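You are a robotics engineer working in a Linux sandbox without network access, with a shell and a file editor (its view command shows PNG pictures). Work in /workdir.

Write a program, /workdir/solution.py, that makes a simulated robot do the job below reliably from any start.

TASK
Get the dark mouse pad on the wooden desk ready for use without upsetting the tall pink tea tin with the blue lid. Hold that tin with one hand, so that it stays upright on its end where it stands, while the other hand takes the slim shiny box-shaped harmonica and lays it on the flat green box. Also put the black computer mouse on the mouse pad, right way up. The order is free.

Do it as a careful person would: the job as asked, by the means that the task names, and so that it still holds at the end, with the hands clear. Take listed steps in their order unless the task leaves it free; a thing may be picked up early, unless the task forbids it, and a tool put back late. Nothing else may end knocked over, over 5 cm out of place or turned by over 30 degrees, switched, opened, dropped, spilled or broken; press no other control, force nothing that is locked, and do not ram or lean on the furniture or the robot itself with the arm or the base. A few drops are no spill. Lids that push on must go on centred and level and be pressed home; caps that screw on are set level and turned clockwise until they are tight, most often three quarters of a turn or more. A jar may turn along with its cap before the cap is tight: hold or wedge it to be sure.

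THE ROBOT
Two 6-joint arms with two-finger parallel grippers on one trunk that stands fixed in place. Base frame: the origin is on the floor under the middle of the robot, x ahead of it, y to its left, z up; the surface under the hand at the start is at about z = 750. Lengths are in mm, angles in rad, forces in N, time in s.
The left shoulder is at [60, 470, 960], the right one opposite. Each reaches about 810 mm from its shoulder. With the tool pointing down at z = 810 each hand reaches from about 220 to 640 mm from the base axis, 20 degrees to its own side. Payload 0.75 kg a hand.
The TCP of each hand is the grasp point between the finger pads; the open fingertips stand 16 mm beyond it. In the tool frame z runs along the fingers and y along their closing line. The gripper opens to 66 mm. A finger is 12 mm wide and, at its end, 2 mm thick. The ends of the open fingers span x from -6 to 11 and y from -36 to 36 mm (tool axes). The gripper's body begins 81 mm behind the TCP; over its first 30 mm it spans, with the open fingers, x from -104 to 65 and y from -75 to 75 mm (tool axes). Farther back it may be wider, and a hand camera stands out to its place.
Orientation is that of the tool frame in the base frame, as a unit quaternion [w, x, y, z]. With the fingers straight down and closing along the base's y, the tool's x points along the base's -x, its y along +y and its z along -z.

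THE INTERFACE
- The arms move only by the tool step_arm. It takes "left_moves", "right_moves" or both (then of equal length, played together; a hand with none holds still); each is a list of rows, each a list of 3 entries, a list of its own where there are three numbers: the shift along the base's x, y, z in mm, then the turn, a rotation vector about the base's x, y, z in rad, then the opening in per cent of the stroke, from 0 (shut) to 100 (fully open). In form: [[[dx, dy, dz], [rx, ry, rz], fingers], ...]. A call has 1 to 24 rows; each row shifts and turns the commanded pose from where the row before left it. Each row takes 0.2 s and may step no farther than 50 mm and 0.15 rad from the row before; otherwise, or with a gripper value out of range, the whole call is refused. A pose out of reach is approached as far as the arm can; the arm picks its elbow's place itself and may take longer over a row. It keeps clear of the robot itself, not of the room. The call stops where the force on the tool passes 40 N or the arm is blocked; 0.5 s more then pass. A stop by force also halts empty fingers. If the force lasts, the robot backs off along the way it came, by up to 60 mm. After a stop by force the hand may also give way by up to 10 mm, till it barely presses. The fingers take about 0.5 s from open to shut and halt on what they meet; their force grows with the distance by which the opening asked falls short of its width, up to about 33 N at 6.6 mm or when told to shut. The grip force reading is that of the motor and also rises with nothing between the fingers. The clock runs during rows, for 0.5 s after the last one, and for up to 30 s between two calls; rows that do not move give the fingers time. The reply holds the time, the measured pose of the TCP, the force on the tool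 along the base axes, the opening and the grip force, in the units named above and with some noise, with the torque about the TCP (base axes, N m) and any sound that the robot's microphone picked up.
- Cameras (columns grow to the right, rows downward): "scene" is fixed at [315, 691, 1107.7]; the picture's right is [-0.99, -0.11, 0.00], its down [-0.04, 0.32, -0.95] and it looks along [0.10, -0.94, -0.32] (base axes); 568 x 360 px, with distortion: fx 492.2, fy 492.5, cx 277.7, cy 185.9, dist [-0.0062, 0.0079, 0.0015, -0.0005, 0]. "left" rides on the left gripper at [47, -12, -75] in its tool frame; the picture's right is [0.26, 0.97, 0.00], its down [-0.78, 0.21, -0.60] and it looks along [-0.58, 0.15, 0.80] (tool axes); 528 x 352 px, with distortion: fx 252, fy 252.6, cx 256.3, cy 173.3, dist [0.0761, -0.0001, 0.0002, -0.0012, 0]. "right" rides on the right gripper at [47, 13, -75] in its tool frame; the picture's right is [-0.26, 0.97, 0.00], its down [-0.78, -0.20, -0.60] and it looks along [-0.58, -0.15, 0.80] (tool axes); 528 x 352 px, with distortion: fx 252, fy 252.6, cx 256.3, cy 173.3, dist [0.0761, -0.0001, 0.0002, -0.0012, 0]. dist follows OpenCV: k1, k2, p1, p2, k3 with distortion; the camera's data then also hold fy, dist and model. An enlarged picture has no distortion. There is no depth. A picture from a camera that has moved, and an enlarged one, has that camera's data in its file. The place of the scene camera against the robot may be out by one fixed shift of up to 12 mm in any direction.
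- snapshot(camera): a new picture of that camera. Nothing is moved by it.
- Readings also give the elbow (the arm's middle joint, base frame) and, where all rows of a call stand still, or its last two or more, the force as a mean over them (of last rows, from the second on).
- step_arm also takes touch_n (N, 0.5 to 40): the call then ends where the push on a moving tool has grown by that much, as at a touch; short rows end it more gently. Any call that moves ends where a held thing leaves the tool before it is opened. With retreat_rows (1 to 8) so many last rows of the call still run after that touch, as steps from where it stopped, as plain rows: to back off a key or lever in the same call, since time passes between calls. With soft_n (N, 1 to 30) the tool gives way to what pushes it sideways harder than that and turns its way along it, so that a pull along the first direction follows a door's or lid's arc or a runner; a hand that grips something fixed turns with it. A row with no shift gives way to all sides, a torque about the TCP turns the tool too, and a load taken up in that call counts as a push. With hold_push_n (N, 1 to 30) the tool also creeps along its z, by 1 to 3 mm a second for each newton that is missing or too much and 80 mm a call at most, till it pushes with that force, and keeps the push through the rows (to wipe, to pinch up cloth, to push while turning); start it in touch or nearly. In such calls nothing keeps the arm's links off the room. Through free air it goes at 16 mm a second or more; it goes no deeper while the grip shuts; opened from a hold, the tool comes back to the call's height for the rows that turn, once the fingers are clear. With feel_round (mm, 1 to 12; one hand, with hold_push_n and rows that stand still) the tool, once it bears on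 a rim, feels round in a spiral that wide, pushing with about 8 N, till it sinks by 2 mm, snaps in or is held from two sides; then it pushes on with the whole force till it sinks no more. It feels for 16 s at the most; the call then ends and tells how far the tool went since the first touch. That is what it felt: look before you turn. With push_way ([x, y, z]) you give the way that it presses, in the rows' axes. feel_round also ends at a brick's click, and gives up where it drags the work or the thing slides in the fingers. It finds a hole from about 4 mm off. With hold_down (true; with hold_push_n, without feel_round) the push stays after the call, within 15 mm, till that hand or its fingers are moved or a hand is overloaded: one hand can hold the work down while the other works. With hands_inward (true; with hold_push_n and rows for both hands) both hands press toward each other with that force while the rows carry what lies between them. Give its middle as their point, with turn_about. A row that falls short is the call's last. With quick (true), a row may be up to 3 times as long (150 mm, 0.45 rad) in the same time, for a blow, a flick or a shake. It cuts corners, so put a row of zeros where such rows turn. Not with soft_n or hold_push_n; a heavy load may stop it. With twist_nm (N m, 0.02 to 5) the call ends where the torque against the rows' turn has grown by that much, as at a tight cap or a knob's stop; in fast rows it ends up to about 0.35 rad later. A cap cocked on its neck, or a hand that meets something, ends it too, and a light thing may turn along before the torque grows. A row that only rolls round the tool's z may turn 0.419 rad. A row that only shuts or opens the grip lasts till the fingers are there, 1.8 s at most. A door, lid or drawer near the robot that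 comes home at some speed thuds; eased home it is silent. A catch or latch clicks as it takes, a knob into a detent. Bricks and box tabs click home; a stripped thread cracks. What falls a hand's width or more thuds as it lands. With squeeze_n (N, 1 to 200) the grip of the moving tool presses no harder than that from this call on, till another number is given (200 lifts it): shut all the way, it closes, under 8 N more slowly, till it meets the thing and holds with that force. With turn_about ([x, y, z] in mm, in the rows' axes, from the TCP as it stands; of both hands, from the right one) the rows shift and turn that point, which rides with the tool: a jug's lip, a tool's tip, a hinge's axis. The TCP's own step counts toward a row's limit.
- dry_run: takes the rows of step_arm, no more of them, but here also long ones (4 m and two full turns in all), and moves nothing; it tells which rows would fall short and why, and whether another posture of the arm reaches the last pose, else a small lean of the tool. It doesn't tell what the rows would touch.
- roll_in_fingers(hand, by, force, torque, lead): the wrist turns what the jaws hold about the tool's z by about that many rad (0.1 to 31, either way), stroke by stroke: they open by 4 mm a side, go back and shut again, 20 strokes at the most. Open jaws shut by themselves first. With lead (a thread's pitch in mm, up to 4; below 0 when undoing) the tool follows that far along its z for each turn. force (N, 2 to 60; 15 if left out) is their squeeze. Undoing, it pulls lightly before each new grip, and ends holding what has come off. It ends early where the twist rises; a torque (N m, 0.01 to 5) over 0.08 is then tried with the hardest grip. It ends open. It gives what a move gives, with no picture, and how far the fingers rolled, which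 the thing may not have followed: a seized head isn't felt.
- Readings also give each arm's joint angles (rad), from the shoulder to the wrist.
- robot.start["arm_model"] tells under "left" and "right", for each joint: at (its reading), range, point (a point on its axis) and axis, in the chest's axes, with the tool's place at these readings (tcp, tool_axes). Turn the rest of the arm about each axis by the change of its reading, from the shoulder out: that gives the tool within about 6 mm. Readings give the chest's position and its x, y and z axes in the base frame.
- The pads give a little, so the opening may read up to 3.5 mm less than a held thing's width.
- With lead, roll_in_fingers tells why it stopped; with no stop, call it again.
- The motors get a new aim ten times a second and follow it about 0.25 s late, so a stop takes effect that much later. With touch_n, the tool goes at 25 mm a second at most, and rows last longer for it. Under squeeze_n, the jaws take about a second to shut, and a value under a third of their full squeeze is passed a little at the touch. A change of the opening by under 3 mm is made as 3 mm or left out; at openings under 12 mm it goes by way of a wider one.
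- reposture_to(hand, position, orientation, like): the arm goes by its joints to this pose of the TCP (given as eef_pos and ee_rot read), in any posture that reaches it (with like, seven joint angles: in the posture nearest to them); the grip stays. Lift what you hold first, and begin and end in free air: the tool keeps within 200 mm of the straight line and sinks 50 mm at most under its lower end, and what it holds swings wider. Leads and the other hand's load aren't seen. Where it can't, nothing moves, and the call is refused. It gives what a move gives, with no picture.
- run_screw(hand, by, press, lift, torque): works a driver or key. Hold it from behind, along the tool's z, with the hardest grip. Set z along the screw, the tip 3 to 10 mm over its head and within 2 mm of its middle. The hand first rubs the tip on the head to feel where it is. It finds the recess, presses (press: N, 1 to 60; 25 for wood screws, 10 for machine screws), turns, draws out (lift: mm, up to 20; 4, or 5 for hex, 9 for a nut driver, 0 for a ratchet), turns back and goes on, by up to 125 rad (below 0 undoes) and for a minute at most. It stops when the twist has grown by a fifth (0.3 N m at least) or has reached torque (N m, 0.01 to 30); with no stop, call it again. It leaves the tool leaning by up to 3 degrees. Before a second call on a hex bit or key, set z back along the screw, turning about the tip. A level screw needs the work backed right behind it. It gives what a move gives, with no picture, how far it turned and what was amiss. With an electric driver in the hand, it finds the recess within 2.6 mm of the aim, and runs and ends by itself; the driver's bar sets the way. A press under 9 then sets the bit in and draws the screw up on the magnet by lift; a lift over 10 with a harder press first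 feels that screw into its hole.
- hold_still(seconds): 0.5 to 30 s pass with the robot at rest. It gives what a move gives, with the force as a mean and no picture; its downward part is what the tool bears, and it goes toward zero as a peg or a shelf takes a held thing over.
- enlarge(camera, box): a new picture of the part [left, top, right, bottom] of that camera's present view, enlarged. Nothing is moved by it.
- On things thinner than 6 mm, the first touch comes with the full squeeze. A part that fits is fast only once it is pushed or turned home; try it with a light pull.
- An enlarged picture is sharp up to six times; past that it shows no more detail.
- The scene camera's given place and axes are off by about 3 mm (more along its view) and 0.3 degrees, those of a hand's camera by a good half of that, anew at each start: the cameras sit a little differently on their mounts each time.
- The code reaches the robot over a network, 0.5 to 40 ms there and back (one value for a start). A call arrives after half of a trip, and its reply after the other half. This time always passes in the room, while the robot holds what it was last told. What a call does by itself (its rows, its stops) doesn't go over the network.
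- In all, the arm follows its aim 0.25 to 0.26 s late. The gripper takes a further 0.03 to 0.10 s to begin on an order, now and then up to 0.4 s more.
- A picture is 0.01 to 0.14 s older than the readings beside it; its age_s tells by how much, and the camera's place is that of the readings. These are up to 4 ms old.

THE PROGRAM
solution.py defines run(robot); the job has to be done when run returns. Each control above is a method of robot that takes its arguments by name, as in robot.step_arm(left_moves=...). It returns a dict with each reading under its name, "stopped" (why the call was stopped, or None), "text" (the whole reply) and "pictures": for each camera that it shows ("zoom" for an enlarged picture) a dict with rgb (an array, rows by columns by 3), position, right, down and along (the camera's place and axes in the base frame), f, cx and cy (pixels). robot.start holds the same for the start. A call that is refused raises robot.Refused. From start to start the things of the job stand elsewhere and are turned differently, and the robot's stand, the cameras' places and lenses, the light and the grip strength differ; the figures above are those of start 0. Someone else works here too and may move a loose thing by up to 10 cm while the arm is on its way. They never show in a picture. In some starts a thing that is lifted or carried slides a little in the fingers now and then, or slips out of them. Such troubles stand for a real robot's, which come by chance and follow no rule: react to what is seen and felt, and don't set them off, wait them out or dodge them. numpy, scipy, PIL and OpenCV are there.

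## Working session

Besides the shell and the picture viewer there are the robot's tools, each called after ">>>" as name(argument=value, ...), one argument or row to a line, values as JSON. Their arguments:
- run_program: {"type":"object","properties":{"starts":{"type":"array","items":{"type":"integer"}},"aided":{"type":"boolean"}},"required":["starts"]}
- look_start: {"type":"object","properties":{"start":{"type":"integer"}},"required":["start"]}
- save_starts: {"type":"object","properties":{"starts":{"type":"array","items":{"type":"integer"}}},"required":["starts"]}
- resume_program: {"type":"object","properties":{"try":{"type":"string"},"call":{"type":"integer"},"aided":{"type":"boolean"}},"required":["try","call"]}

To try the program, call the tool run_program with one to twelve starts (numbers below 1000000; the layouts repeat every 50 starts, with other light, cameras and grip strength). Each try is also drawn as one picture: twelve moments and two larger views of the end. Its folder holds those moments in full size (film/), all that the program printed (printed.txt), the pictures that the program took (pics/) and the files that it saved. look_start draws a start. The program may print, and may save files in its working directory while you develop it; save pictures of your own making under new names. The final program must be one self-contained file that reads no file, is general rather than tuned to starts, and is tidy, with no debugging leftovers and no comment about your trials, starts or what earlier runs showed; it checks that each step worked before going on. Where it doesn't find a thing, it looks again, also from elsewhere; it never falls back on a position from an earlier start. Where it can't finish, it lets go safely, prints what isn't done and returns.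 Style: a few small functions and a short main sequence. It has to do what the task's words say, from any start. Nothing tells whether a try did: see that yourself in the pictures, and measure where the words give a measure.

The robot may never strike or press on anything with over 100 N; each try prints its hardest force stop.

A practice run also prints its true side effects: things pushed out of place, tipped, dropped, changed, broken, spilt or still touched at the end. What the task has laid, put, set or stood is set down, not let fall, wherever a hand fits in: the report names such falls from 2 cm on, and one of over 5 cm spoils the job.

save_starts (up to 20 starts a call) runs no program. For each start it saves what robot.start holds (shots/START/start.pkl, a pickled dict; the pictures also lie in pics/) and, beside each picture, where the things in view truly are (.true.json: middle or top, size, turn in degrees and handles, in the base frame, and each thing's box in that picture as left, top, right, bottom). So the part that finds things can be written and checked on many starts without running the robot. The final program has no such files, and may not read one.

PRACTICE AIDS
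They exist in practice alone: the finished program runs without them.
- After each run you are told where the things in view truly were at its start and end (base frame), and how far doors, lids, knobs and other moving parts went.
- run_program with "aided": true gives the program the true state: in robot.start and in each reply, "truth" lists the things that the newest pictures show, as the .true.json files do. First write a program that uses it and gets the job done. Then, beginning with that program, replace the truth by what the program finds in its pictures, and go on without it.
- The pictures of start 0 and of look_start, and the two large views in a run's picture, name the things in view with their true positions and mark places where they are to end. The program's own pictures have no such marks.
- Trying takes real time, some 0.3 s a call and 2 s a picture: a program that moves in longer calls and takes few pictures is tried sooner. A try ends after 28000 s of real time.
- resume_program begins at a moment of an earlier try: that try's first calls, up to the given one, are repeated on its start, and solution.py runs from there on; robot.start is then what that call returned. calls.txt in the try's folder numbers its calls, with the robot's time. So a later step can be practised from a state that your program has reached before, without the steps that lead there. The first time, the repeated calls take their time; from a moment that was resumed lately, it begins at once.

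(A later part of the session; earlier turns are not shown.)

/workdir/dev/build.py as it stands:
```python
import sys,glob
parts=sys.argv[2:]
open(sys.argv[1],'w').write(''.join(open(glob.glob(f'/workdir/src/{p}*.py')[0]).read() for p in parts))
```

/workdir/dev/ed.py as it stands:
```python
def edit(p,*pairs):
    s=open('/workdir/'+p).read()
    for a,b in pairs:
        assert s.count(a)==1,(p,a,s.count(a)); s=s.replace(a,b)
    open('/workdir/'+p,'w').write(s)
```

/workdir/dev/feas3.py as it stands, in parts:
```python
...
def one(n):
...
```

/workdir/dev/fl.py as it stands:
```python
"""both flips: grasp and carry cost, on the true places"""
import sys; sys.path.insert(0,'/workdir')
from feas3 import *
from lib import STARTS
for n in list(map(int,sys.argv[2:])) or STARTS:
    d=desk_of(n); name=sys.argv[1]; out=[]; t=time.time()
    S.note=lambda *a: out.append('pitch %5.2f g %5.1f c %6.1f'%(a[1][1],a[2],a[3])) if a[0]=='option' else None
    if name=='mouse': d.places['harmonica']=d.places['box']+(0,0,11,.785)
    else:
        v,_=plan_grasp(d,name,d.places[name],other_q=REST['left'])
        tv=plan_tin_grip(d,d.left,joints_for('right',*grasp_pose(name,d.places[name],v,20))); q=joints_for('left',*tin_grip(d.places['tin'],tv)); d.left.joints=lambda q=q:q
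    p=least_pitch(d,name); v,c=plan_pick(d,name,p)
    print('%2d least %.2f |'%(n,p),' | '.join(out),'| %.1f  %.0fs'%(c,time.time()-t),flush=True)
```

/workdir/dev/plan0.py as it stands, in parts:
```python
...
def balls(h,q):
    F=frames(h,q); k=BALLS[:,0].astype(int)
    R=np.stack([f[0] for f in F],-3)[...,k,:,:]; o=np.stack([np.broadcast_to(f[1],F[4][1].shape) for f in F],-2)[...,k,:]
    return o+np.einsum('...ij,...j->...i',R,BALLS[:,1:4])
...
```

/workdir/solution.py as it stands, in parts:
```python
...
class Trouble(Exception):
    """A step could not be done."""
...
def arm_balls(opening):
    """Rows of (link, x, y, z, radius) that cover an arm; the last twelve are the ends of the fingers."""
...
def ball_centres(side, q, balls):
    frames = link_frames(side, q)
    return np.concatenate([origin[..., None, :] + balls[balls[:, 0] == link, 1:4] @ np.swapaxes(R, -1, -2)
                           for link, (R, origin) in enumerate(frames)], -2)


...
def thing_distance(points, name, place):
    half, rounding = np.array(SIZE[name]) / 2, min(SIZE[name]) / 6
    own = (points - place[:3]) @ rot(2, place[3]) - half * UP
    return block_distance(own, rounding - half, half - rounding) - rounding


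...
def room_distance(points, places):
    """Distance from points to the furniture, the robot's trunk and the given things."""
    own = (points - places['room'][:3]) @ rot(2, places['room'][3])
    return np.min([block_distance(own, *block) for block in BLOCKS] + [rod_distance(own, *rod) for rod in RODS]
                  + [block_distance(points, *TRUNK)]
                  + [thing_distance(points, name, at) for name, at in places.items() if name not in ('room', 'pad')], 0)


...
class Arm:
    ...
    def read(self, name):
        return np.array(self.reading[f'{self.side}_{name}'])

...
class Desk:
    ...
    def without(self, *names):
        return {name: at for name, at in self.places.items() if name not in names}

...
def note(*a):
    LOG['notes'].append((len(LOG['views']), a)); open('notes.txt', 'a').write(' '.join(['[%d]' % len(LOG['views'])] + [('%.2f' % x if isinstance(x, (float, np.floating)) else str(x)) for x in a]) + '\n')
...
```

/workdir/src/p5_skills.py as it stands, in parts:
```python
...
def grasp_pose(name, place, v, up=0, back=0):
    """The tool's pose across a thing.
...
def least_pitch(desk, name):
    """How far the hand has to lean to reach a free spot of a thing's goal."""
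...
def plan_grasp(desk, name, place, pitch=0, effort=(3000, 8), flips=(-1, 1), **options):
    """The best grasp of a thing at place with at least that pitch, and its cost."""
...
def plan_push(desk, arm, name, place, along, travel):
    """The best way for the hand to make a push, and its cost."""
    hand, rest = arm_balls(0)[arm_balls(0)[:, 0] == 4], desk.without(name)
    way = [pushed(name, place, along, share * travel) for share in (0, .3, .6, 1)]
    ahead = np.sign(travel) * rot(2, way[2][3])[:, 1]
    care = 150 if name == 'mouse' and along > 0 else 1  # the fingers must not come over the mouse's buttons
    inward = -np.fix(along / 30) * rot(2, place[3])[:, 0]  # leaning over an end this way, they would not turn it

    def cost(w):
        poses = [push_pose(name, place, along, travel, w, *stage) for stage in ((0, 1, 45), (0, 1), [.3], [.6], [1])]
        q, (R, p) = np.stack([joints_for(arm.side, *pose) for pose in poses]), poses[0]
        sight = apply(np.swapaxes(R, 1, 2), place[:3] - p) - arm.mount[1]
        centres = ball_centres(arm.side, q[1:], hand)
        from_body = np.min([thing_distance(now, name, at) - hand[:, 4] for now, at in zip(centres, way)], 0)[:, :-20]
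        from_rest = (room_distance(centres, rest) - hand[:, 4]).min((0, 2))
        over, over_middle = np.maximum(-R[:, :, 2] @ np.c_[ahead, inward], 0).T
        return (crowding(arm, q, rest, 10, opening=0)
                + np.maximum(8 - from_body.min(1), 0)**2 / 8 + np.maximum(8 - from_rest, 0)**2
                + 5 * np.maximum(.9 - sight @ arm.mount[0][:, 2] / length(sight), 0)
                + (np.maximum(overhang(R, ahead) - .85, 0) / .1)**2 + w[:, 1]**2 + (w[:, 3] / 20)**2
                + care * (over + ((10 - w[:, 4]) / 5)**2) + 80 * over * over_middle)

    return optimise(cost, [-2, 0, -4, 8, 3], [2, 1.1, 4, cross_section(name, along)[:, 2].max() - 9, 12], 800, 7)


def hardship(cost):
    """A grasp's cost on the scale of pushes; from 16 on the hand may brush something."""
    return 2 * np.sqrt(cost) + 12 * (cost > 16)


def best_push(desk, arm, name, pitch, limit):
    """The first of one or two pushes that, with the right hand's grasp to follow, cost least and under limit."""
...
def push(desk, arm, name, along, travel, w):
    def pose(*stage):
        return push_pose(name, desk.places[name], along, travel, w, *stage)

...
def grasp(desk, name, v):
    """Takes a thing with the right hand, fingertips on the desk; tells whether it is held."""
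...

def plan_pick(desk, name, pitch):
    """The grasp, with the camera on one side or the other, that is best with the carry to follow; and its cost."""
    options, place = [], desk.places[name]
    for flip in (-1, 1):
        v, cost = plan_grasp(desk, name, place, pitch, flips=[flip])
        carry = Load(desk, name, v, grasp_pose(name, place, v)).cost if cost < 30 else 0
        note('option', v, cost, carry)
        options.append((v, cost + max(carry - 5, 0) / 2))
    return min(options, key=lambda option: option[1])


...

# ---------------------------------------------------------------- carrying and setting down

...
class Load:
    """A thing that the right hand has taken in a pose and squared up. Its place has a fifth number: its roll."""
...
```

```bash
cd /workdir/dev; export OMP_NUM_THREADS=1 OPENBLAS_NUM_THREADS=1; timeout 570 python fl.py harmonica 41 42 43 44 45 46 47 48 48 48 49;  timeout 400 python fl.py mouse 0 3 4 6 10 12 14 15 16 17 19 21 22 23 26 27 28 29 30 31 32 33 36 37 38 39 40 41
```

```text
41 least 0.00 | pitch  0.50 g   0.5 c    2.0 | pitch  0.45 g   0.4 c    0.8 | 0.4  16s
42 least 0.00 | pitch  0.35 g   0.3 c    0.4 | pitch  0.27 g   0.2 c    1.3 | 0.2  16s
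43 least 0.00 | pitch  0.58 g   1.2 c    1.2 | pitch  0.63 g   1.3 c    1.2 | 1.2  16s
44 least 0.00 | pitch -0.20 g   0.8 c    4.3 | pitch -0.13 g   0.8 c    0.5 | 0.8  15s
45 least 0.00 | pitch -0.75 g   1.4 c    0.6 | pitch -0.74 g   1.2 c    0.9 | 1.2  15s
46 least 0.00 | pitch -0.20 g   1.2 c    8.7 | pitch -0.43 g   0.5 c    2.9 | 0.5  15s
47 least 0.00 | pitch  0.45 g   0.5 c    0.4 | pitch  0.41 g   0.5 c    0.4 | 0.5  16s
48 least 0.09 | pitch  0.51 g   0.6 c  150.7 | pitch  0.46 g   0.6 c    1.1 | 0.6  17s
48 least 0.09 | pitch  0.50 g   0.6 c  156.8 | pitch  0.44 g   0.7 c    1.0 | 0.7  16s
48 least 0.09 | pitch  0.50 g   0.6 c  156.4 | pitch  0.47 g   0.7 c    1.2 | 0.7  16s
49 least 0.02 | pitch -0.72 g   1.4 c    0.8 | pitch -0.69 g   1.3 c    0.9 | 1.3  15s
 0 least 0.42 | pitch -0.38 g  13.3 c    3.2 | pitch -0.37 g  14.8 c    3.2 | 13.3  11s
 3 least 0.35 | pitch -0.29 g   4.1 c    1.2 | pitch -0.34 g   1.3 c    0.8 | 1.3  13s
 4 least 0.55 | pitch  0.56 g   1.8 c    1.5 | pitch  0.57 g   1.8 c    1.5 | 1.8  13s
 6 least 0.51 | pitch  0.53 g   8.1 c    0.8 | pitch  0.79 g   2.8 c    0.9 | 2.8  13s
10 least 0.31 | pitch  0.60 g   2.1 c    1.1 | pitch  0.48 g   3.4 c    1.4 | 2.1  14s
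12 least 0.53 | pitch -0.48 g  53.9 c    0.0 | pitch -0.56 g  53.2 c    0.0 | 53.2  4s
14 least 0.28 | pitch -0.17 g  29.6 c    2.0 | pitch -0.42 g   5.9 c    1.2 | 5.9  13s
15 least 0.71 | pitch  0.69 g   8.9 c    0.5 | pitch  0.70 g   2.4 c    2.1 | 2.4  13s
16 least 0.13 | pitch  0.68 g   2.2 c    1.3 | pitch  0.73 g   2.4 c    1.4 | 2.2  14s
17 least 0.36 | pitch  0.33 g  29.7 c    0.8 | pitch  0.41 g  68.1 c    0.0 | 29.7  8s
19 least 0.34 | pitch -0.23 g  21.8 c    1.5 | pitch -0.45 g   2.9 c    1.2 | 2.9  13s
21 least 0.35 | pitch  0.59 g   3.5 c    0.6 | pitch  0.67 g   2.2 c    0.8 | 2.2  12s
22 least 0.55 | pitch -0.54 g   7.8 c    0.5 | pitch -0.54 g   8.3 c    0.4 | 7.8  13s
23 least 0.34 | pitch  0.57 g  29.0 c    0.2 | pitch  0.86 g  23.4 c    0.6 | 23.4  11s
26 least 0.34 | pitch -0.54 g  76.4 c    0.0 | pitch -0.71 g  47.1 c    0.0 | 47.1  4s
27 least 0.52 | pitch -0.61 g   2.0 c   10.5 | pitch -0.57 g   2.0 c   11.5 | 4.7  13s
28 least 0.34 | pitch -0.25 g 153.4 c    0.0 | pitch -0.32 g 160.0 c    0.0 | 153.4  4s
29 least 0.51 | pitch -0.64 g   9.7 c    5.2 | pitch -0.62 g  10.1 c    8.0 | 9.8  12s
30 least 0.34 | pitch  0.87 g  89.1 c    0.0 | pitch  0.84 g 108.4 c    0.0 | 89.1  4s
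31 least 0.41 | pitch  0.09 g 426.6 c    0.0 | pitch -0.33 g 249.0 c    0.0 | 249.0  4s
32 least 0.33 | pitch  0.62 g   2.0 c    0.8 | pitch  0.64 g   2.1 c    0.7 | 2.0  14s
33 least 0.76 | pitch  0.65 g  17.4 c    2.3 | pitch  0.89 g   5.5 c    1.8 | 5.5  13s
36 least 0.51 | pitch  0.61 g   9.7 c    0.6 | pitch  0.68 g   9.3 c    0.4 | 9.3  13s
37 least 0.48 | pitch  0.60 g  11.6 c    0.8 | pitch  0.91 g  10.3 c    1.7 | 10.3  12s
38 least 0.50 | pitch  0.51 g 136.1 c    0.0 | pitch  0.33 g  97.9 c    0.0 | 97.9  3s
39 least 0.20 | pitch -0.20 g 220.9 c    0.0 | pitch -0.54 g 204.7 c    0.0 | 204.7  3s
40 least 0.55 | pitch -0.52 g  92.8 c    0.0 | pitch -0.62 g  31.0 c    0.0 | 31.0  3s
41 least 0.33 | pitch  0.36 g   2.5 c    1.2 | pitch  0.33 g  16.5 c    1.7 | 2.5  12s
```

```bash
cd /workdir/dev; cat > /tmp/e5.py <<'EOF'
import sys; sys.path.insert(0,'/workdir/dev')
from ed import edit
s=open('/workdir/src/p5_skills.py').read()
a=s.index('def plan_pick('); b=s.index('# ---------------------------------------------------------------- carrying')
s=s[:a]+'''def best_to_carry(desk, name, grasps):
    """Of some grasps and their costs, the one that is best with the way to the goal counted in."""
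    totals = [(cost + Load(desk, name, v, grasp_pose(name, desk.places[name], v)).cost / 2, v)
              for v, cost in grasps if cost < 30]
    note('options', totals)
    if not totals:
        raise Trouble(f'the {name} lies where the hand cannot take it')
    return min(totals, key=lambda entry: entry[0])[1]


def pick(desk, name):
    """Grasps a thing, or only turns it if it lies badly for the hand; gives the load, if there is one."""
    pitch = least_pitch(desk, name)
    grasps = [plan_grasp(desk, name, desk.places[name], pitch, flips=[flip]) for flip in (-1, 1)]
    cost = min(cost for _, cost in grasps)
    note('grasp', name, pitch, cost)
    if cost > 7 and (best := best_push(desk, desk.right, name, pitch, hardship(cost) + 20 * (cost > 30))):
        return push(desk, desk.right, name, *best)
    v = best_to_carry(desk, name, grasps)
    return Load(desk, name, v, desk.right.pose()) if grasp(desk, name, v) else None


'''+s[b:]
open('/workdir/src/p5_skills.py','w').write(s)
edit('src/p5_skills.py',
('''    hand, rest = arm_balls(0)[arm_balls(0)[:, 0] == 4], desk.without(name)
''','''    balls, rest = arm_balls(0), desk.without(name)
'''),
('''        centres = ball_centres(arm.side, q[1:], hand)
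        from_body = np.min([thing_distance(now, name, at) - hand[:, 4] for now, at in zip(centres, way)], 0)[:, :-20]
        from_rest = (room_distance(centres, rest) - hand[:, 4]).min((0, 2))
''','''        centres = ball_centres(arm.side, q, balls)
        from_body = np.min([thing_distance(now, name, at) for now, at in zip(centres[1:], way)], 0) - balls[:, 4]
        short = (np.where(balls[:, 0] == 4, 8, 5) + balls[:, 4] - room_distance(centres, rest)).max((0, 2))
'''),
('''                + np.maximum(8 - from_body.min(1), 0)**2 / 8 + np.maximum(8 - from_rest, 0)**2
''','''                + np.maximum(8 - from_body[:, :-20].min(1), 0)**2 / 8 + np.maximum(short, 0)**2
'''))
EOF
python /tmp/e5.py; cd /workdir; python dev/build.py solution.py p1 p2 p3 p4 p5 x0; cd dev; cat pc.py
```

```text
import sys; sys.path.insert(0,'/workdir')
from feas3 import *
def parts(d,name,along,travel,w):
    arm=d.right; place=d.places[name]; body=arm_balls(0)[:-20]; w=w[None]
    way=[pushed(name,place,along,s*travel) for s in (0,.3,.6,1)]; ahead=np.sign(travel)*rot(2,way[2][3])[:,1]
    poses=[push_pose(name,place,along,travel,w,*st) for st in ((0,1,45),(0,1),(.3,),(.6,),(1,))]
    q,(R,p)=np.stack([joints_for('right',*x) for x in poses]),poses[0]
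    B=arm_balls(0); C=ball_centres('right',q,B)[:,0]
    room=(room_distance(C,{'room':d.places['room']})-B[:,4]); th=np.min([thing_distance(C,k,d.places[k]) for k in ('box','harmonica') if k in d.places],0)-B[:,4]
    return 'room',room.min(1).round(),B[room.min(0).argmin(),0],'things',th.min(1).round(),'q3 %.2f'%q[...,2].min(),'oh %.2f'%overhang(R,ahead)[0]
n,place,opts=eval(sys.argv[1])
d=desk_of(n); d.places['harmonica']=d.places['box']+(0,0,11,.785); name='mouse'
if place: d.places[name]=np.r_[place[:2],750,place[2]]
pitch=least_pitch(d,name); print('pitch',pitch)
for along,travel in opts:
    t=time.time(); w,c=plan_push(d,d.right,name,d.places[name],along,travel); t1=time.time()
    after=pushed(name,d.places[name],along,travel); v,g=plan_grasp(d,name,after,pitch,(600,5)); t2=time.time()
    print('  ',along,travel,'free',np.round([free_room(d,name,pushed(name,d.places[name],along,s*travel)) for s in (0,.3,.6,1)]),'%.0f'%c,w,*(parts(d,name,along,travel,w) if w is not None else []),'->',after[[0,1,3]],'%.0f'%g,'(%.1f %.1f s)'%(t1-t,t2-t1))
```

```bash
cd /workdir; ls; wc -l src/*.py solution.py; cat src/p5_skills.py
```

```text
dev
m1.png
old
pics
runs
shots
solution.py
src
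start0
   189 src/p1_geometry.py
   154 src/p2_arm.py
   216 src/p3_vision.py
   157 src/p4_survey.py
   516 src/p5_skills.py
    30 src/w2_mouse.py
    29 src/w3_zoom.py
    35 src/w4_roll.py
    38 src/w5_drag.py
    44 src/w6_buttons.py
    31 src/w7_hook.py
    24 src/w8_front.py
    41 src/x0_log.py
    23 src/x1_slack.py
  1273 solution.py
  2800 total


# ---------------------------------------------------------------- holding the tin

def crowding(arm, q, places, wanted, **options):
    """The cost of postures (first axis: stages of a move) that are close to things or stretched out."""
    return (np.maximum(wanted - arm.clearance(q, places, low=True, **options).min(0), 0)**2 / 8
            + 8 * np.maximum(.8 - q[..., 2].min(0), 0))


def in_view(R, p, back):
    """A pose drawn back and toward the camera's side, so that the camera shows what was between the fingers."""
    return R, p + back * (.9 * R[..., 0] - R[..., 2])


TIN_SPAN = 54.


def tin_grip(place, v, back=0, up=0):
    """The tin is wider than the gripper opens, so one fingertip goes on its lid and one against its wall.

    v holds the wall, the lean toward it, the lean along it and the side of the camera.
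    """
    wall, lean, sideways, flip = v.T
    facing = rot(2, place[3] + np.pi / 2 * np.floor(wall))
    R = facing @ rot(1, -lean) @ rot(0, sideways) @ rot(2, np.sign(flip) * np.pi / 2) @ DOWN
    half, corner = TIN_SPAN / 2 + 1, 6 * np.abs(np.sin(sideways))
    inward = half * np.cos(lean) - corner * np.sin(lean) - SIZE['tin'][0] / 2 + 1.5 - back
    height = SIZE['tin'][2] - half * np.sin(lean) + corner * np.cos(lean) + up
    return R, place[:3] + apply(facing, np.stack([inward, 0 * inward, height], -1)) - R @ FINGERTIP


def before_tin(place, v):
    """A pose above the lid from which the camera shows the whole tin."""
    return in_view(*tin_grip(place, v, 20, 30), 45)


def plan_tin_grip(desk, arm, working):
    """Chooses a grip on the tin that leaves the other arm room for the joint angles at which it is to work."""
    def cost(v):
        q = np.stack([joints_for(arm.side, *pose(desk.places['tin'], v)) for pose in (tin_grip, before_tin)])
        return (crowding(arm, q, desk.without('tin'), 25) + ((v[:, 1] - .62) / .15)**2 + (v[:, 2] / .4)**2
                + crowding(arm, q[:1], desk.without('tin'), 50, other_q=working) / 10)

    best, least = optimise(cost, [0, .5, -.8, -1], [3.99, .85, .8, 1], 2500)
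    note('tin grip', best, least)
    return best


def holds_tin(arm):
    return arm.bearing and arm.read('grip_width') > TIN_SPAN - 9 and arm.read('finger_force') > 2


def hold_tin(desk, arm, working):
    """Steadies the tin with one hand and leaves that hand pressing on it."""
    let_go_of_tin(arm)
    desk.rest(arm.other)
    for _ in range(4):
        v, arm.opening = plan_tin_grip(desk, arm, working), STROKE
        arm.travel(joints_for(arm.side, *before_tin(desk.places['tin'], v)), desk.places)
        arm.settle(*before_tin(desk.places['tin'], v), 8)
        if desk.still_there('tin', View(arm)):
            tin, arm.opening = desk.places['tin'], TIN_SPAN
            arm.settle(*tin_grip(tin, v, 10, 20), 3)
            arm.settle(*tin_grip(tin, v, 5, 9), 2)
            arm.follow([joints_for(arm.side, *tin_grip(tin, v, 0, 5))], 3)
            sunk, arm.bearing = arm.press(18), 14
            note('pressed', sunk, arm.pose()[1] - tin_grip(tin, v)[1], arm.read('wrist_force'), arm.read('grip_width'))
            for squeeze in (13, 7):
                arm.grip(TIN_SPAN - 10, squeeze_n=squeeze)
            note('held', arm.pose()[1] - tin_grip(tin, v)[1], arm.read('wrist_force'), arm.read('grip_width'), arm.read('finger_force'))
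            if sunk < 13 and length(arm.pose()[1] - tin_grip(tin, v)[1]) < 10 and holds_tin(arm):
                tin[:3] += 3 * rot(2, tin[3] + np.pi / 2 * np.floor(v[0]))[:, 0]  # it gives way to the squeeze
                return
            let_go_of_tin(arm)
        desk.find_again('tin', arm)
    raise Trouble('the tin could not be held')


def let_go_of_tin(arm):
    if arm.bearing:
        note('tin after', arm.pose()[1], arm.read('wrist_force'), arm.read('grip_width'), arm.read('finger_force'))
        arm.bearing = 0
        arm.grip(STROKE)
        R, p = arm.pose()
        arm.settle(R, p + 25 * UP - 12 * R[:, 2], 6)
        arm.settle(R, p + 50 * UP - 30 * R[:, 2], 8)


# ---------------------------------------------------------------- picking up

GOAL = {'harmonica': 'box', 'mouse': 'pad'}
OPENING = {'harmonica': 54., 'mouse': STROKE}
# A grasp is the camera's side, then pitch, roll, skew and place along the thing, with these bounds and usual spreads.
# The mouse is widest at its base, and is taken there, level: just behind its side buttons, or else ahead of them.
GRASPS = {'harmonica': ([-1.1, -.45, -.7, -40], [1.1, .45, .7, 40], [.7, .3, .5, 28]),
          'mouse': ([-1, -.15, -.02, -12.5], [1, .02, .02, 35], [.6, .08, .25, 13])}


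def grasp_pose(name, place, v, up=0, back=0):
    """The tool's pose across a thing.

    To spare the mouse's side buttons it keeps a little to the left while it is higher up, and farther back
    if the wider edge of the fingertips points up at them.
    """
    flip, pitch, roll, skew, along = v.T
    along = along - 5 * ((name == 'mouse') & (flip <= 0) & (pitch < .1) & (along < 0))
    across = rot(2, place[..., 3] + skew)
    R = across @ rot(0, roll) @ rot(1, pitch) @ rot(2, np.pi * (flip > 0)) @ DOWN
    tips = np.stack([-8 * np.sin(pitch), np.full_like(pitch, up / 10),
                     2.5 + (OPENING[name] / 2 + 2) * np.abs(np.sin(roll)) + 6 * np.abs(np.sin(pitch)) + up], -1)
    middle = place[..., :3] + along[..., None] * rot(2, place[..., 3])[..., 0]
    return in_view(R, middle + apply(across, tips) - R @ FINGERTIP, back)


def spots(desk, name, v):
    """Places well within a thing's goal, by two numbers from -1 to 1 and the yaw; the box has only its middle."""
    goal = GOAL[name]
    extent = np.abs(SHAPE[name] @ rot(2, desk.places[goal][3] - v[:, 2])).max(1)[:, :2]
    own = v[:, :2] * (np.array(SIZE[goal][:2]) / 2 - extent - 12) * (goal == 'pad')
    return np.c_[placed(np.c_[own, np.full(len(v), SIZE[goal][2])], desk.places[goal]), v[:, 2]]


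def least_pitch(desk, name):
    """How far the hand has to lean to reach a free spot of a thing's goal."""
    rest = desk.without(name, GOAL[name])

    def cost(v):
        spot = spots(desk, name, v)
        q = joints_for('right', *grasp_pose(name, spot, np.pad(v[:, 3:], ((0, 0), (0, 3)))))
        tight = np.maximum(SIZE[name][0] / 2 + 10 - room_distance(spot[:, :3] + 20 * UP, rest), 0)
        return crowding(desk.right, q[None], rest, 20) + tight + 2 * v[:, 4] + (v[:, :2]**4).sum(1)

    return optimise(cost, [-1, -1, -4, -1, 0], [1, 1, 4, 1, 1])[0][4]


def plan_grasp(desk, name, place, pitch=0, effort=(3000, 8), flips=(-1, 1), **options):
    """The best grasp of a thing at place with at least that pitch, and its cost."""
    low, high, usual = GRASPS[name]
    low, high = [min(flips), *low], [max(flips), *high]
    rest = desk.without(name, 'box' if place[2] >= BOX_TOP else None)

    def allowed(v):
        return np.c_[v[:, :4], np.where(v[:, 4] < 15, low[4], high[4])] if name == 'mouse' else v

    def cost(v):
        q = np.stack([joints_for('right', *grasp_pose(name, place, v, *away)) for away in ((0, 0), (30, 0), (25, 45))])
        off_end = np.abs(v[:, 4]) + SIZE[name][1] / 2 * np.abs(np.tan(v[:, 3])) + 11 - SIZE[name][0] / 2
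        return (crowding(desk.right, q, rest, 12, opening=OPENING[name], **options) + np.maximum(off_end, 0)**2
                + (np.maximum(pitch - np.abs(v[:, 1]), 0) / .04)**2 + ((v[:, 1:] / usual)**2).sum(1))

    best, least = optimise(lambda v: cost(allowed(v)), low, high, *effort)
    return allowed(best[None])[0], least


# Where along its left and its right side a thing may be pushed: at its ends to turn it, at its middle to shift it.
# On the mouse these points are clear of the side buttons.
PUSH_POINTS = {'harmonica': [(-38, 0, 38)] * 2, 'mouse': [(-42, -18, 42), (-42, -14, 42)]}


def cross_section(name, along):
    apart = np.abs(SHAPE[name][:, 0] - along)
    return SHAPE[name][apart < apart.min() + 8]


def pushed(name, place, along, travel, taper=.003):
    """Where a thing gets whose point along is pushed across it by travel mm; the tapered mouse also slides away."""
    gyration, drift = .4 * SIZE[name][0], -taper * along * abs(travel) * (name == 'mouse')
    angle, shift = travel * np.array([along, gyration**2]) / (along**2 + gyration**2)
    return place + np.r_[rot(2, place[3] + angle / 2) @ [drift, shift, 0], angle]


def overhang(R, ahead):
    """The angle by which the shut fingers, which widen toward the hand, lean over what they push ahead."""
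    edges = np.array([(x, y, -1) for x in (-.38, .19) for y in (-.43, .43)]) @ np.swapaxes(R, -1, -2)
    return np.arctan2(edges @ ahead, edges[..., 2]).max(-1)


def push_pose(name, place, along, travel, w, share, off=0, up=0, back=0):
    """The pose of the shut fingers at a share of a push; w holds their azimuth, lean, roll, height and gap when off.

    Fingers that lean over the thing meet it above their tips. Tips that start high sink, lest they skid over it.
    """
    side, R, now = -np.sign(travel), aimed(*w.T[:3]), pushed(name, place, along, share * travel, 0)
    midway = rot(2, (place[3] + now[3]) / 2)
    run = R[..., 2] @ midway / -R[..., 2, 2:]
    slope = np.tan(np.clip(overhang(R, -side * midway[:, 1]), 0, 1.2))[..., None]
    section, height = cross_section(name, along), w[..., 3] - .7 * share**.5 * np.maximum(w[..., 3] - 17, 0)
    rise = section[:, 2] - w[..., 3:4]
    flanks = section[:, 1] + np.where(rise > 0, slope, 1) * rise + 4 * np.hypot(1, slope)
    met_at = np.maximum(section[flanks.argmax(-1), 2] - w[..., 3], 0)
    tip = np.stack([along + run[..., 0] * met_at, side * (flanks.max(-1) + off * w[..., 4]), height + up], -1)
    contact = np.array([along, side * SIZE[name][1] / 3, 0])
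    return in_view(R, placed(tip, place) + placed(contact, now) - placed(contact, place) - R @ FINGERTIP, back)


def free_room(desk, name, place):
    """The gap from a thing at place to the nearest thing that it could run into."""
    edge = placed(SHAPE[name] * (1, 1, 0) + UP, place)
    to_pad = thing_distance(edge, 'pad', desk.places['pad']).min() if place[2] < PAD_TOP else np.inf
    return min((room_distance(placed(core(name)[:, :3], place), desk.without(name)) - core(name)[:, 3]).min(), to_pad)


def open_pushes(desk, name, place):
    """The pushes that run a thing at place into nothing, each with a cost for its length and its narrowness."""
    for point, travel in product(range(3), (-38, 38, -70, 70, -54, 54, -90, 90, -22, 22, -110, 110)):
        along = PUSH_POINTS[name][travel > 0][point]
        gaps = [free_room(desk, name, pushed(name, place, along, share * travel)) for share in (0, .3, .6, 1)]
        cost = max(min(gaps[0], 12) - min(gaps), 0)**2 / 8 + (travel / 70)**2
        if cost < 12:
            yield along, travel, cost


def plan_push(desk, arm, name, place, along, travel):
    """The best way for the hand to make a push, and its cost."""
    balls, rest = arm_balls(0), desk.without(name)
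    way = [pushed(name, place, along, share * travel) for share in (0, .3, .6, 1)]
    ahead = np.sign(travel) * rot(2, way[2][3])[:, 1]
    care = 150 if name == 'mouse' and along > 0 else 1  # the fingers must not come over the mouse's buttons
    inward = -np.fix(along / 30) * rot(2, place[3])[:, 0]  # leaning over an end this way, they would not turn it

    def cost(w):
        poses = [push_pose(name, place, along, travel, w, *stage) for stage in ((0, 1, 45), (0, 1), [.3], [.6], [1])]
        q, (R, p) = np.stack([joints_for(arm.side, *pose) for pose in poses]), poses[0]
        sight = apply(np.swapaxes(R, 1, 2), place[:3] - p) - arm.mount[1]
        centres = ball_centres(arm.side, q, balls)
        from_body = np.min([thing_distance(now, name, at) for now, at in zip(centres[1:], way)], 0) - balls[:, 4]
        short = (np.where(balls[:, 0] == 4, 8, 5) + balls[:, 4] - room_distance(centres, rest)).max((0, 2))
        over, over_middle = np.maximum(-R[:, :, 2] @ np.c_[ahead, inward], 0).T
        return (crowding(arm, q, rest, 10, opening=0)
                + np.maximum(8 - from_body[:, :-20].min(1), 0)**2 / 8 + np.maximum(short, 0)**2
                + 5 * np.maximum(.9 - sight @ arm.mount[0][:, 2] / length(sight), 0)
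                + (np.maximum(overhang(R, ahead) - .85, 0) / .1)**2 + w[:, 1]**2 + (w[:, 3] / 20)**2
                + care * (over + ((10 - w[:, 4]) / 5)**2) + 80 * over * over_middle)

    return optimise(cost, [-2, 0, -4, 8, 3], [2, 1.1, 4, cross_section(name, along)[:, 2].max() - 9, 12], 800, 7)


def hardship(cost):
    """A grasp's cost on the scale of pushes; from 16 on the hand may brush something."""
    return 2 * np.sqrt(cost) + 12 * (cost > 16)


def best_push(desk, arm, name, pitch, limit):
    """The first of one or two pushes that, with the right hand's grasp to follow, cost least and under limit."""
    def search(place, limit, more):
        best = None
        for along, travel, cost in open_pushes(desk, name, place):
            after = pushed(name, place, along, travel)
            rest = hardship(plan_grasp(desk, name, after, pitch, (600, 5))[1])
            if more or cost + rest < limit:
                w, effort = plan_push(desk, arm, name, place, along, travel)
                cost += effort if effort < 60 else np.inf
                if more and cost < limit:
                    rest = min(rest, search(after, min(rest, limit - cost), False)[1] + 2)
                if cost + rest < limit:
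                    best, limit = (along, travel, w), cost + rest
        return best, limit

    best, total = search(desk.places[name], limit, False)
    if total > 30:
        best, total = search(desk.places[name], limit, True)
    note('shove', best, total)
    return best


def approach(desk, arm, name, pose, opening=STROKE):
    """Brings the hand to a pose over a thing; tells whether the thing is still there.

    If the view from that pose leaves it in doubt, a look from above decides.
    """
    before = placed(SHAPE[name], desk.places[name])
    for confirmed in (False, True):
        arm.opening = opening
        arm.travel(joints_for(arm.side, *pose), desk.places)
        arm.settle(*pose, 8)
        if confirmed or desk.still_there(name, View(arm)):
            return True
        desk.locate(name, arm)
        if length(placed(SHAPE[name], desk.places[name]) - before).max() > 10:
            return False


def back_off(arm, opening):
    """Stops bearing down, opens the fingers and lifts them clear."""
    arm.follow([arm.joints()])
    arm.grip(opening)
    R, p = arm.pose()
    arm.settle(R, p + 50 * UP, 8, 10)


def push(desk, arm, name, along, travel, w):
    def pose(*stage):
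        return push_pose(name, desk.places[name], along, travel, w, *stage)

    roomy = arm.clearance(joints_for(arm.side, *pose(0, 1, 45)), desk.places) > 10
    if approach(desk, arm, name, pose(0, 1, 45), STROKE if roomy else 0):
        arm.grip(0, squeeze_n=10)
        arm.settle(*pose(0, 1, 35), 4)
        if arm.settle(*pose(0, 1), 2.5, 8):
            arm.follow([joints_for(arm.side, *pose(*stage)) for stage in [*np.linspace(0, 1, 8)[:, None], (1, 1)]], 6)
            desk.places[name] = pushed(name, desk.places[name], along, travel)
        back_off(arm, 0)


def holds(arm, name):
    return {'harmonica': 19 < arm.read('grip_width') < 42, 'mouse': 47 < arm.read('grip_width') < 65}[name]


def grasp(desk, name, v):
    """Takes a thing with the right hand, fingertips on the desk; tells whether it is held."""
    arm = desk.right
    if not approach(desk, arm, name, grasp_pose(name, desk.places[name], v, 25, 45)):
        return False
    arm.opening = OPENING[name]
    arm.settle(*grasp_pose(name, desk.places[name], v, 30), 3)
    arm.settle(*grasp_pose(name, desk.places[name], v, 18), 2, 8)
    down = arm.settle(*grasp_pose(name, desk.places[name], v, 2), 3, 5)
    if down:
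        arm.press(13)
        note('down', (arm.pose()[1] - grasp_pose(name, desk.places[name], v)[1]) @ rot(2, desk.places[name][3]), arm.read('wrist_force'))
        for opening in (44, 36) if abs(v[2]) > .15 else ():  # a rolled hand has to sink as it shuts
            arm.grip(opening, squeeze_n=8)
            arm.press(13)
            note('sunk', (arm.pose()[1] - grasp_pose(name, desk.places[name], v)[1]) @ rot(2, desk.places[name][3]), arm.read('wrist_force'), arm.read('grip_width'))
        arm.grip(0, squeeze_n=30)
        note('closed', arm.read('grip_width'), arm.read('finger_force'), (arm.pose()[1] - grasp_pose(name, desk.places[name], v)[1])[2])
        if holds(arm, name):
            return True
    back_off(arm, OPENING[name])
    return False


def best_to_carry(desk, name, grasps):
    """Of some grasps and their costs, the one that is best with the way to the goal counted in."""
    totals = [(cost + Load(desk, name, v, grasp_pose(name, desk.places[name], v)).cost / 2, v)
              for v, cost in grasps if cost < 30]
    note('options', totals)
    if not totals:
        raise Trouble(f'the {name} lies where the hand cannot take it')
    return min(totals, key=lambda entry: entry[0])[1]


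def pick(desk, name):
    """Grasps a thing, or only turns it if it lies badly for the hand; gives the load, if there is one."""
    pitch = least_pitch(desk, name)
    grasps = [plan_grasp(desk, name, desk.places[name], pitch, flips=[flip]) for flip in (-1, 1)]
    cost = min(cost for _, cost in grasps)
    note('grasp', name, pitch, cost)
    if cost > 7 and (best := best_push(desk, desk.right, name, pitch, hardship(cost) + 20 * (cost > 30))):
        return push(desk, desk.right, name, *best)
    v = best_to_carry(desk, name, grasps)
    return Load(desk, name, v, desk.right.pose()) if grasp(desk, name, v) else None


# ---------------------------------------------------------------- carrying and setting down

CARRY_HEIGHT = 782.


class Load:
    """A thing that the right hand has taken in a pose and squared up. Its place has a fifth number: its roll."""

    def __init__(self, desk, name, v, pose):
        self.desk, self.name, self.arm = desk, name, desk.right
        (R, p), held = pose, np.array([v[4], 0, SIZE[name][2] / 2])
        self.R = grasp_pose(name, np.zeros(4), v * (1, 1, 0, 0, 1))[0]
        self.p = held - self.R @ ((placed(held, desk.places[name]) - p) @ R * (1, 0, 1))
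        self.way, self.cost = self.plan(self.place(pose))

    def place(self, pose=None):
        R, p = pose or self.arm.pose()
        M = R @ self.R.T
        return np.r_[p - M @ self.p, np.arctan2(M[1, 0], M[0, 0]), np.arcsin(M[2, 1])]

    def joints(self, place):
        turned = rot(2, place[..., 3]) @ rot(0, place[..., 4])
        return joints_for('right', turned @ self.R, place[..., :3] + turned @ self.p)

    def plan(self, start):
        """A low way over the desk to a free spot of the goal (on the box: along a diagonal), and its cost."""
        goal, start[2] = GOAL[self.name], CARRY_HEIGHT
        balls = [(4, *(ball[:3] - self.p) @ self.R, ball[3]) for ball in core(self.name)]

        def tight(q, wanted):
            rest = self.desk.without(self.name, goal)
            return crowding(self.arm, q, rest, wanted, opening=OPENING[self.name], load=balls)

        def ways(v):
            spot = np.c_[spots(self.desk, self.name, v[:, :3] + (0, 0, start[3])), np.zeros(len(v))]
            end = np.where(np.arange(5) == 2, CARRY_HEIGHT, spot)
            via = (start + end) / 2 + v[:, 3:]
            return np.concatenate([np.linspace(start + 0 * end, via, 6), np.linspace(via, end, 6)[1:], [spot]])

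        def cost(v):
            way = ways(v)
            q = np.unwrap(self.joints(way), axis=0)
            return (tight(q[1:2], 8) + tight(q[2:], 16) + tight(q[-1:], 35) / 20 + (np.diff(q, axis=0)**2).sum((0, 2))
                    + 2.5 * (v[:, :2]**4).sum(1) + length(v[:, 3:5]) / 100 + v[:, 5] / 8 + (v[:, 6:]**2).sum(1)
                    + 8 * (goal == 'box') * np.cos(2 * (way[-1, :, 3] - self.desk.places[goal][3]))**2)

        best, least = optimise(cost, [-1, -1, -3.3, -150, -150, 0, -1, -.3], [1, 1, 3.3, 150, 150, 40, 1, .3], 1000, 10)
        note('carry', best, least)
        return ways(best[None])[:, 0], least

    def carry(self):
        """Goes to above the goal as last seen; gives the spot on it, or None if the thing has slipped out."""
        for stretch, pace in ((self.way[:1], 8), (self.way[1:6], 18), (self.way[6:-1], 18)):
            now = self.place()
            now[3] += np.round((stretch[0, 3] - now[3]) / (2 * np.pi)) * 2 * np.pi
            self.arm.follow(self.joints(densely([now, *stretch], 4)), pace)
            if not holds(self.arm, self.name):
                return None
        return self.way[-1]

    def set_down(self, spot):
        """Lowers the thing by the soft shoulder till it rests on the spot, or on what is under it, and lets go."""
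        spot = self.place() if spot is None else spot
        spot[2] = self.desk.height_under(self.name, spot[:2])
        if holds(self.arm, self.name):
            above = self.joints(spot)
            above[1] -= 18 / length(spot[:3] - SHOULDER['right'])
            self.arm.settle(*tool_pose('right', above), 4)
            self.arm.press(self.place()[2] - spot[2] + 9)
        self.desk.places[self.name] = np.r_[self.place()[:2], spot[2], self.place()[3]]
        note('set', self.place() - spot, self.arm.read('wrist_force'), self.arm.read('grip_width'))
        back_off(self.arm, min(SIZE[self.name][1] + 14, STROKE))


def lies_on_goal(desk, name):
    goal = GOAL[name]
    own = (desk.places[name][:3] - desk.places[goal][:3]) @ rot(2, desk.places[goal][3])
    return (np.abs(own[:2]) < np.array(SIZE[goal][:2]) / 2 - {'box': 30, 'pad': 34}[goal]).all()


def bring(desk, name):
    """Brings a thing onto its goal, looking again and starting over after a push, a miss or a slip."""
    for _ in range(14):
        if name == 'harmonica' and not holds_tin(desk.left):
            v, _ = plan_grasp(desk, name, desk.places[name], other_q=REST['left'])
            hold_tin(desk, desk.left, joints_for('right', *grasp_pose(name, desk.places[name], v, 20)))
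        load = pick(desk, name)
        if load:
            load.set_down(load.carry() if load.cost < 60 else None)
            desk.locate(GOAL[name], desk.right)
        desk.locate(name, desk.right)
        if lies_on_goal(desk, name):
            return
    raise Trouble(f'the {name} could not be brought onto the {GOAL[name]}')


# ---------------------------------------------------------------- the job

def turn_harmonica(desk):
    """Only the right hand reaches the box; if the harmonica lies badly for it, the left hand turns that first."""
    for _ in range(3):
        cost = plan_grasp(desk, 'harmonica', desk.places['harmonica'], other_q=REST['left'])[1]
        note('awkward', cost)
        best = cost > 12 and best_push(desk, desk.left, 'harmonica', 0, hardship(cost))
        if not best:
            return
        if holds_tin(desk.right):
            push(desk, desk.left, 'harmonica', *best)
            desk.locate('harmonica', desk.left)
        else:
            hold_tin(desk, desk.right, REST['left'])


def move_harmonica(desk):
    """Lays the harmonica on the box; whichever hand works on it, the other holds the tin."""
    try:
        with suppress(Trouble):
            turn_harmonica(desk)
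        let_go_of_tin(desk.right)
        bring(desk, 'harmonica')
    finally:
        for arm in (desk.right, desk.left):
            let_go_of_tin(arm)
    desk.rest(desk.left)
    desk.locate('tin', desk.right)


def move_mouse(desk):
    desk.rest(desk.left)
    bring(desk, 'mouse')


def check_harmonica(desk):
    """Looks whether the harmonica has stayed on the box, and puts it back if not."""
    for name in ('box', 'harmonica'):
        desk.locate(name, desk.right)
    if not lies_on_goal(desk, 'harmonica'):
        move_harmonica(desk)


def withdraw(desk):
    for arm in (desk.right, desk.left):
        desk.rest(arm)


def attempt(step, desk):
    """Runs a step; tells whether it worked, and prints why not."""
    try:
        step(desk)
        return True
    except (Trouble, desk.right.robot.Refused) as trouble:
        print(f"Not done: {step.__name__.replace('_', ' ')}, because {trouble}")
        return False


def run(robot):
    desk = Desk(robot)
    if attempt(Desk.survey, desk):
        if all([attempt(move_harmonica, desk), attempt(move_mouse, desk)]):
            attempt(check_harmonica, desk)
        attempt(withdraw, desk)
```

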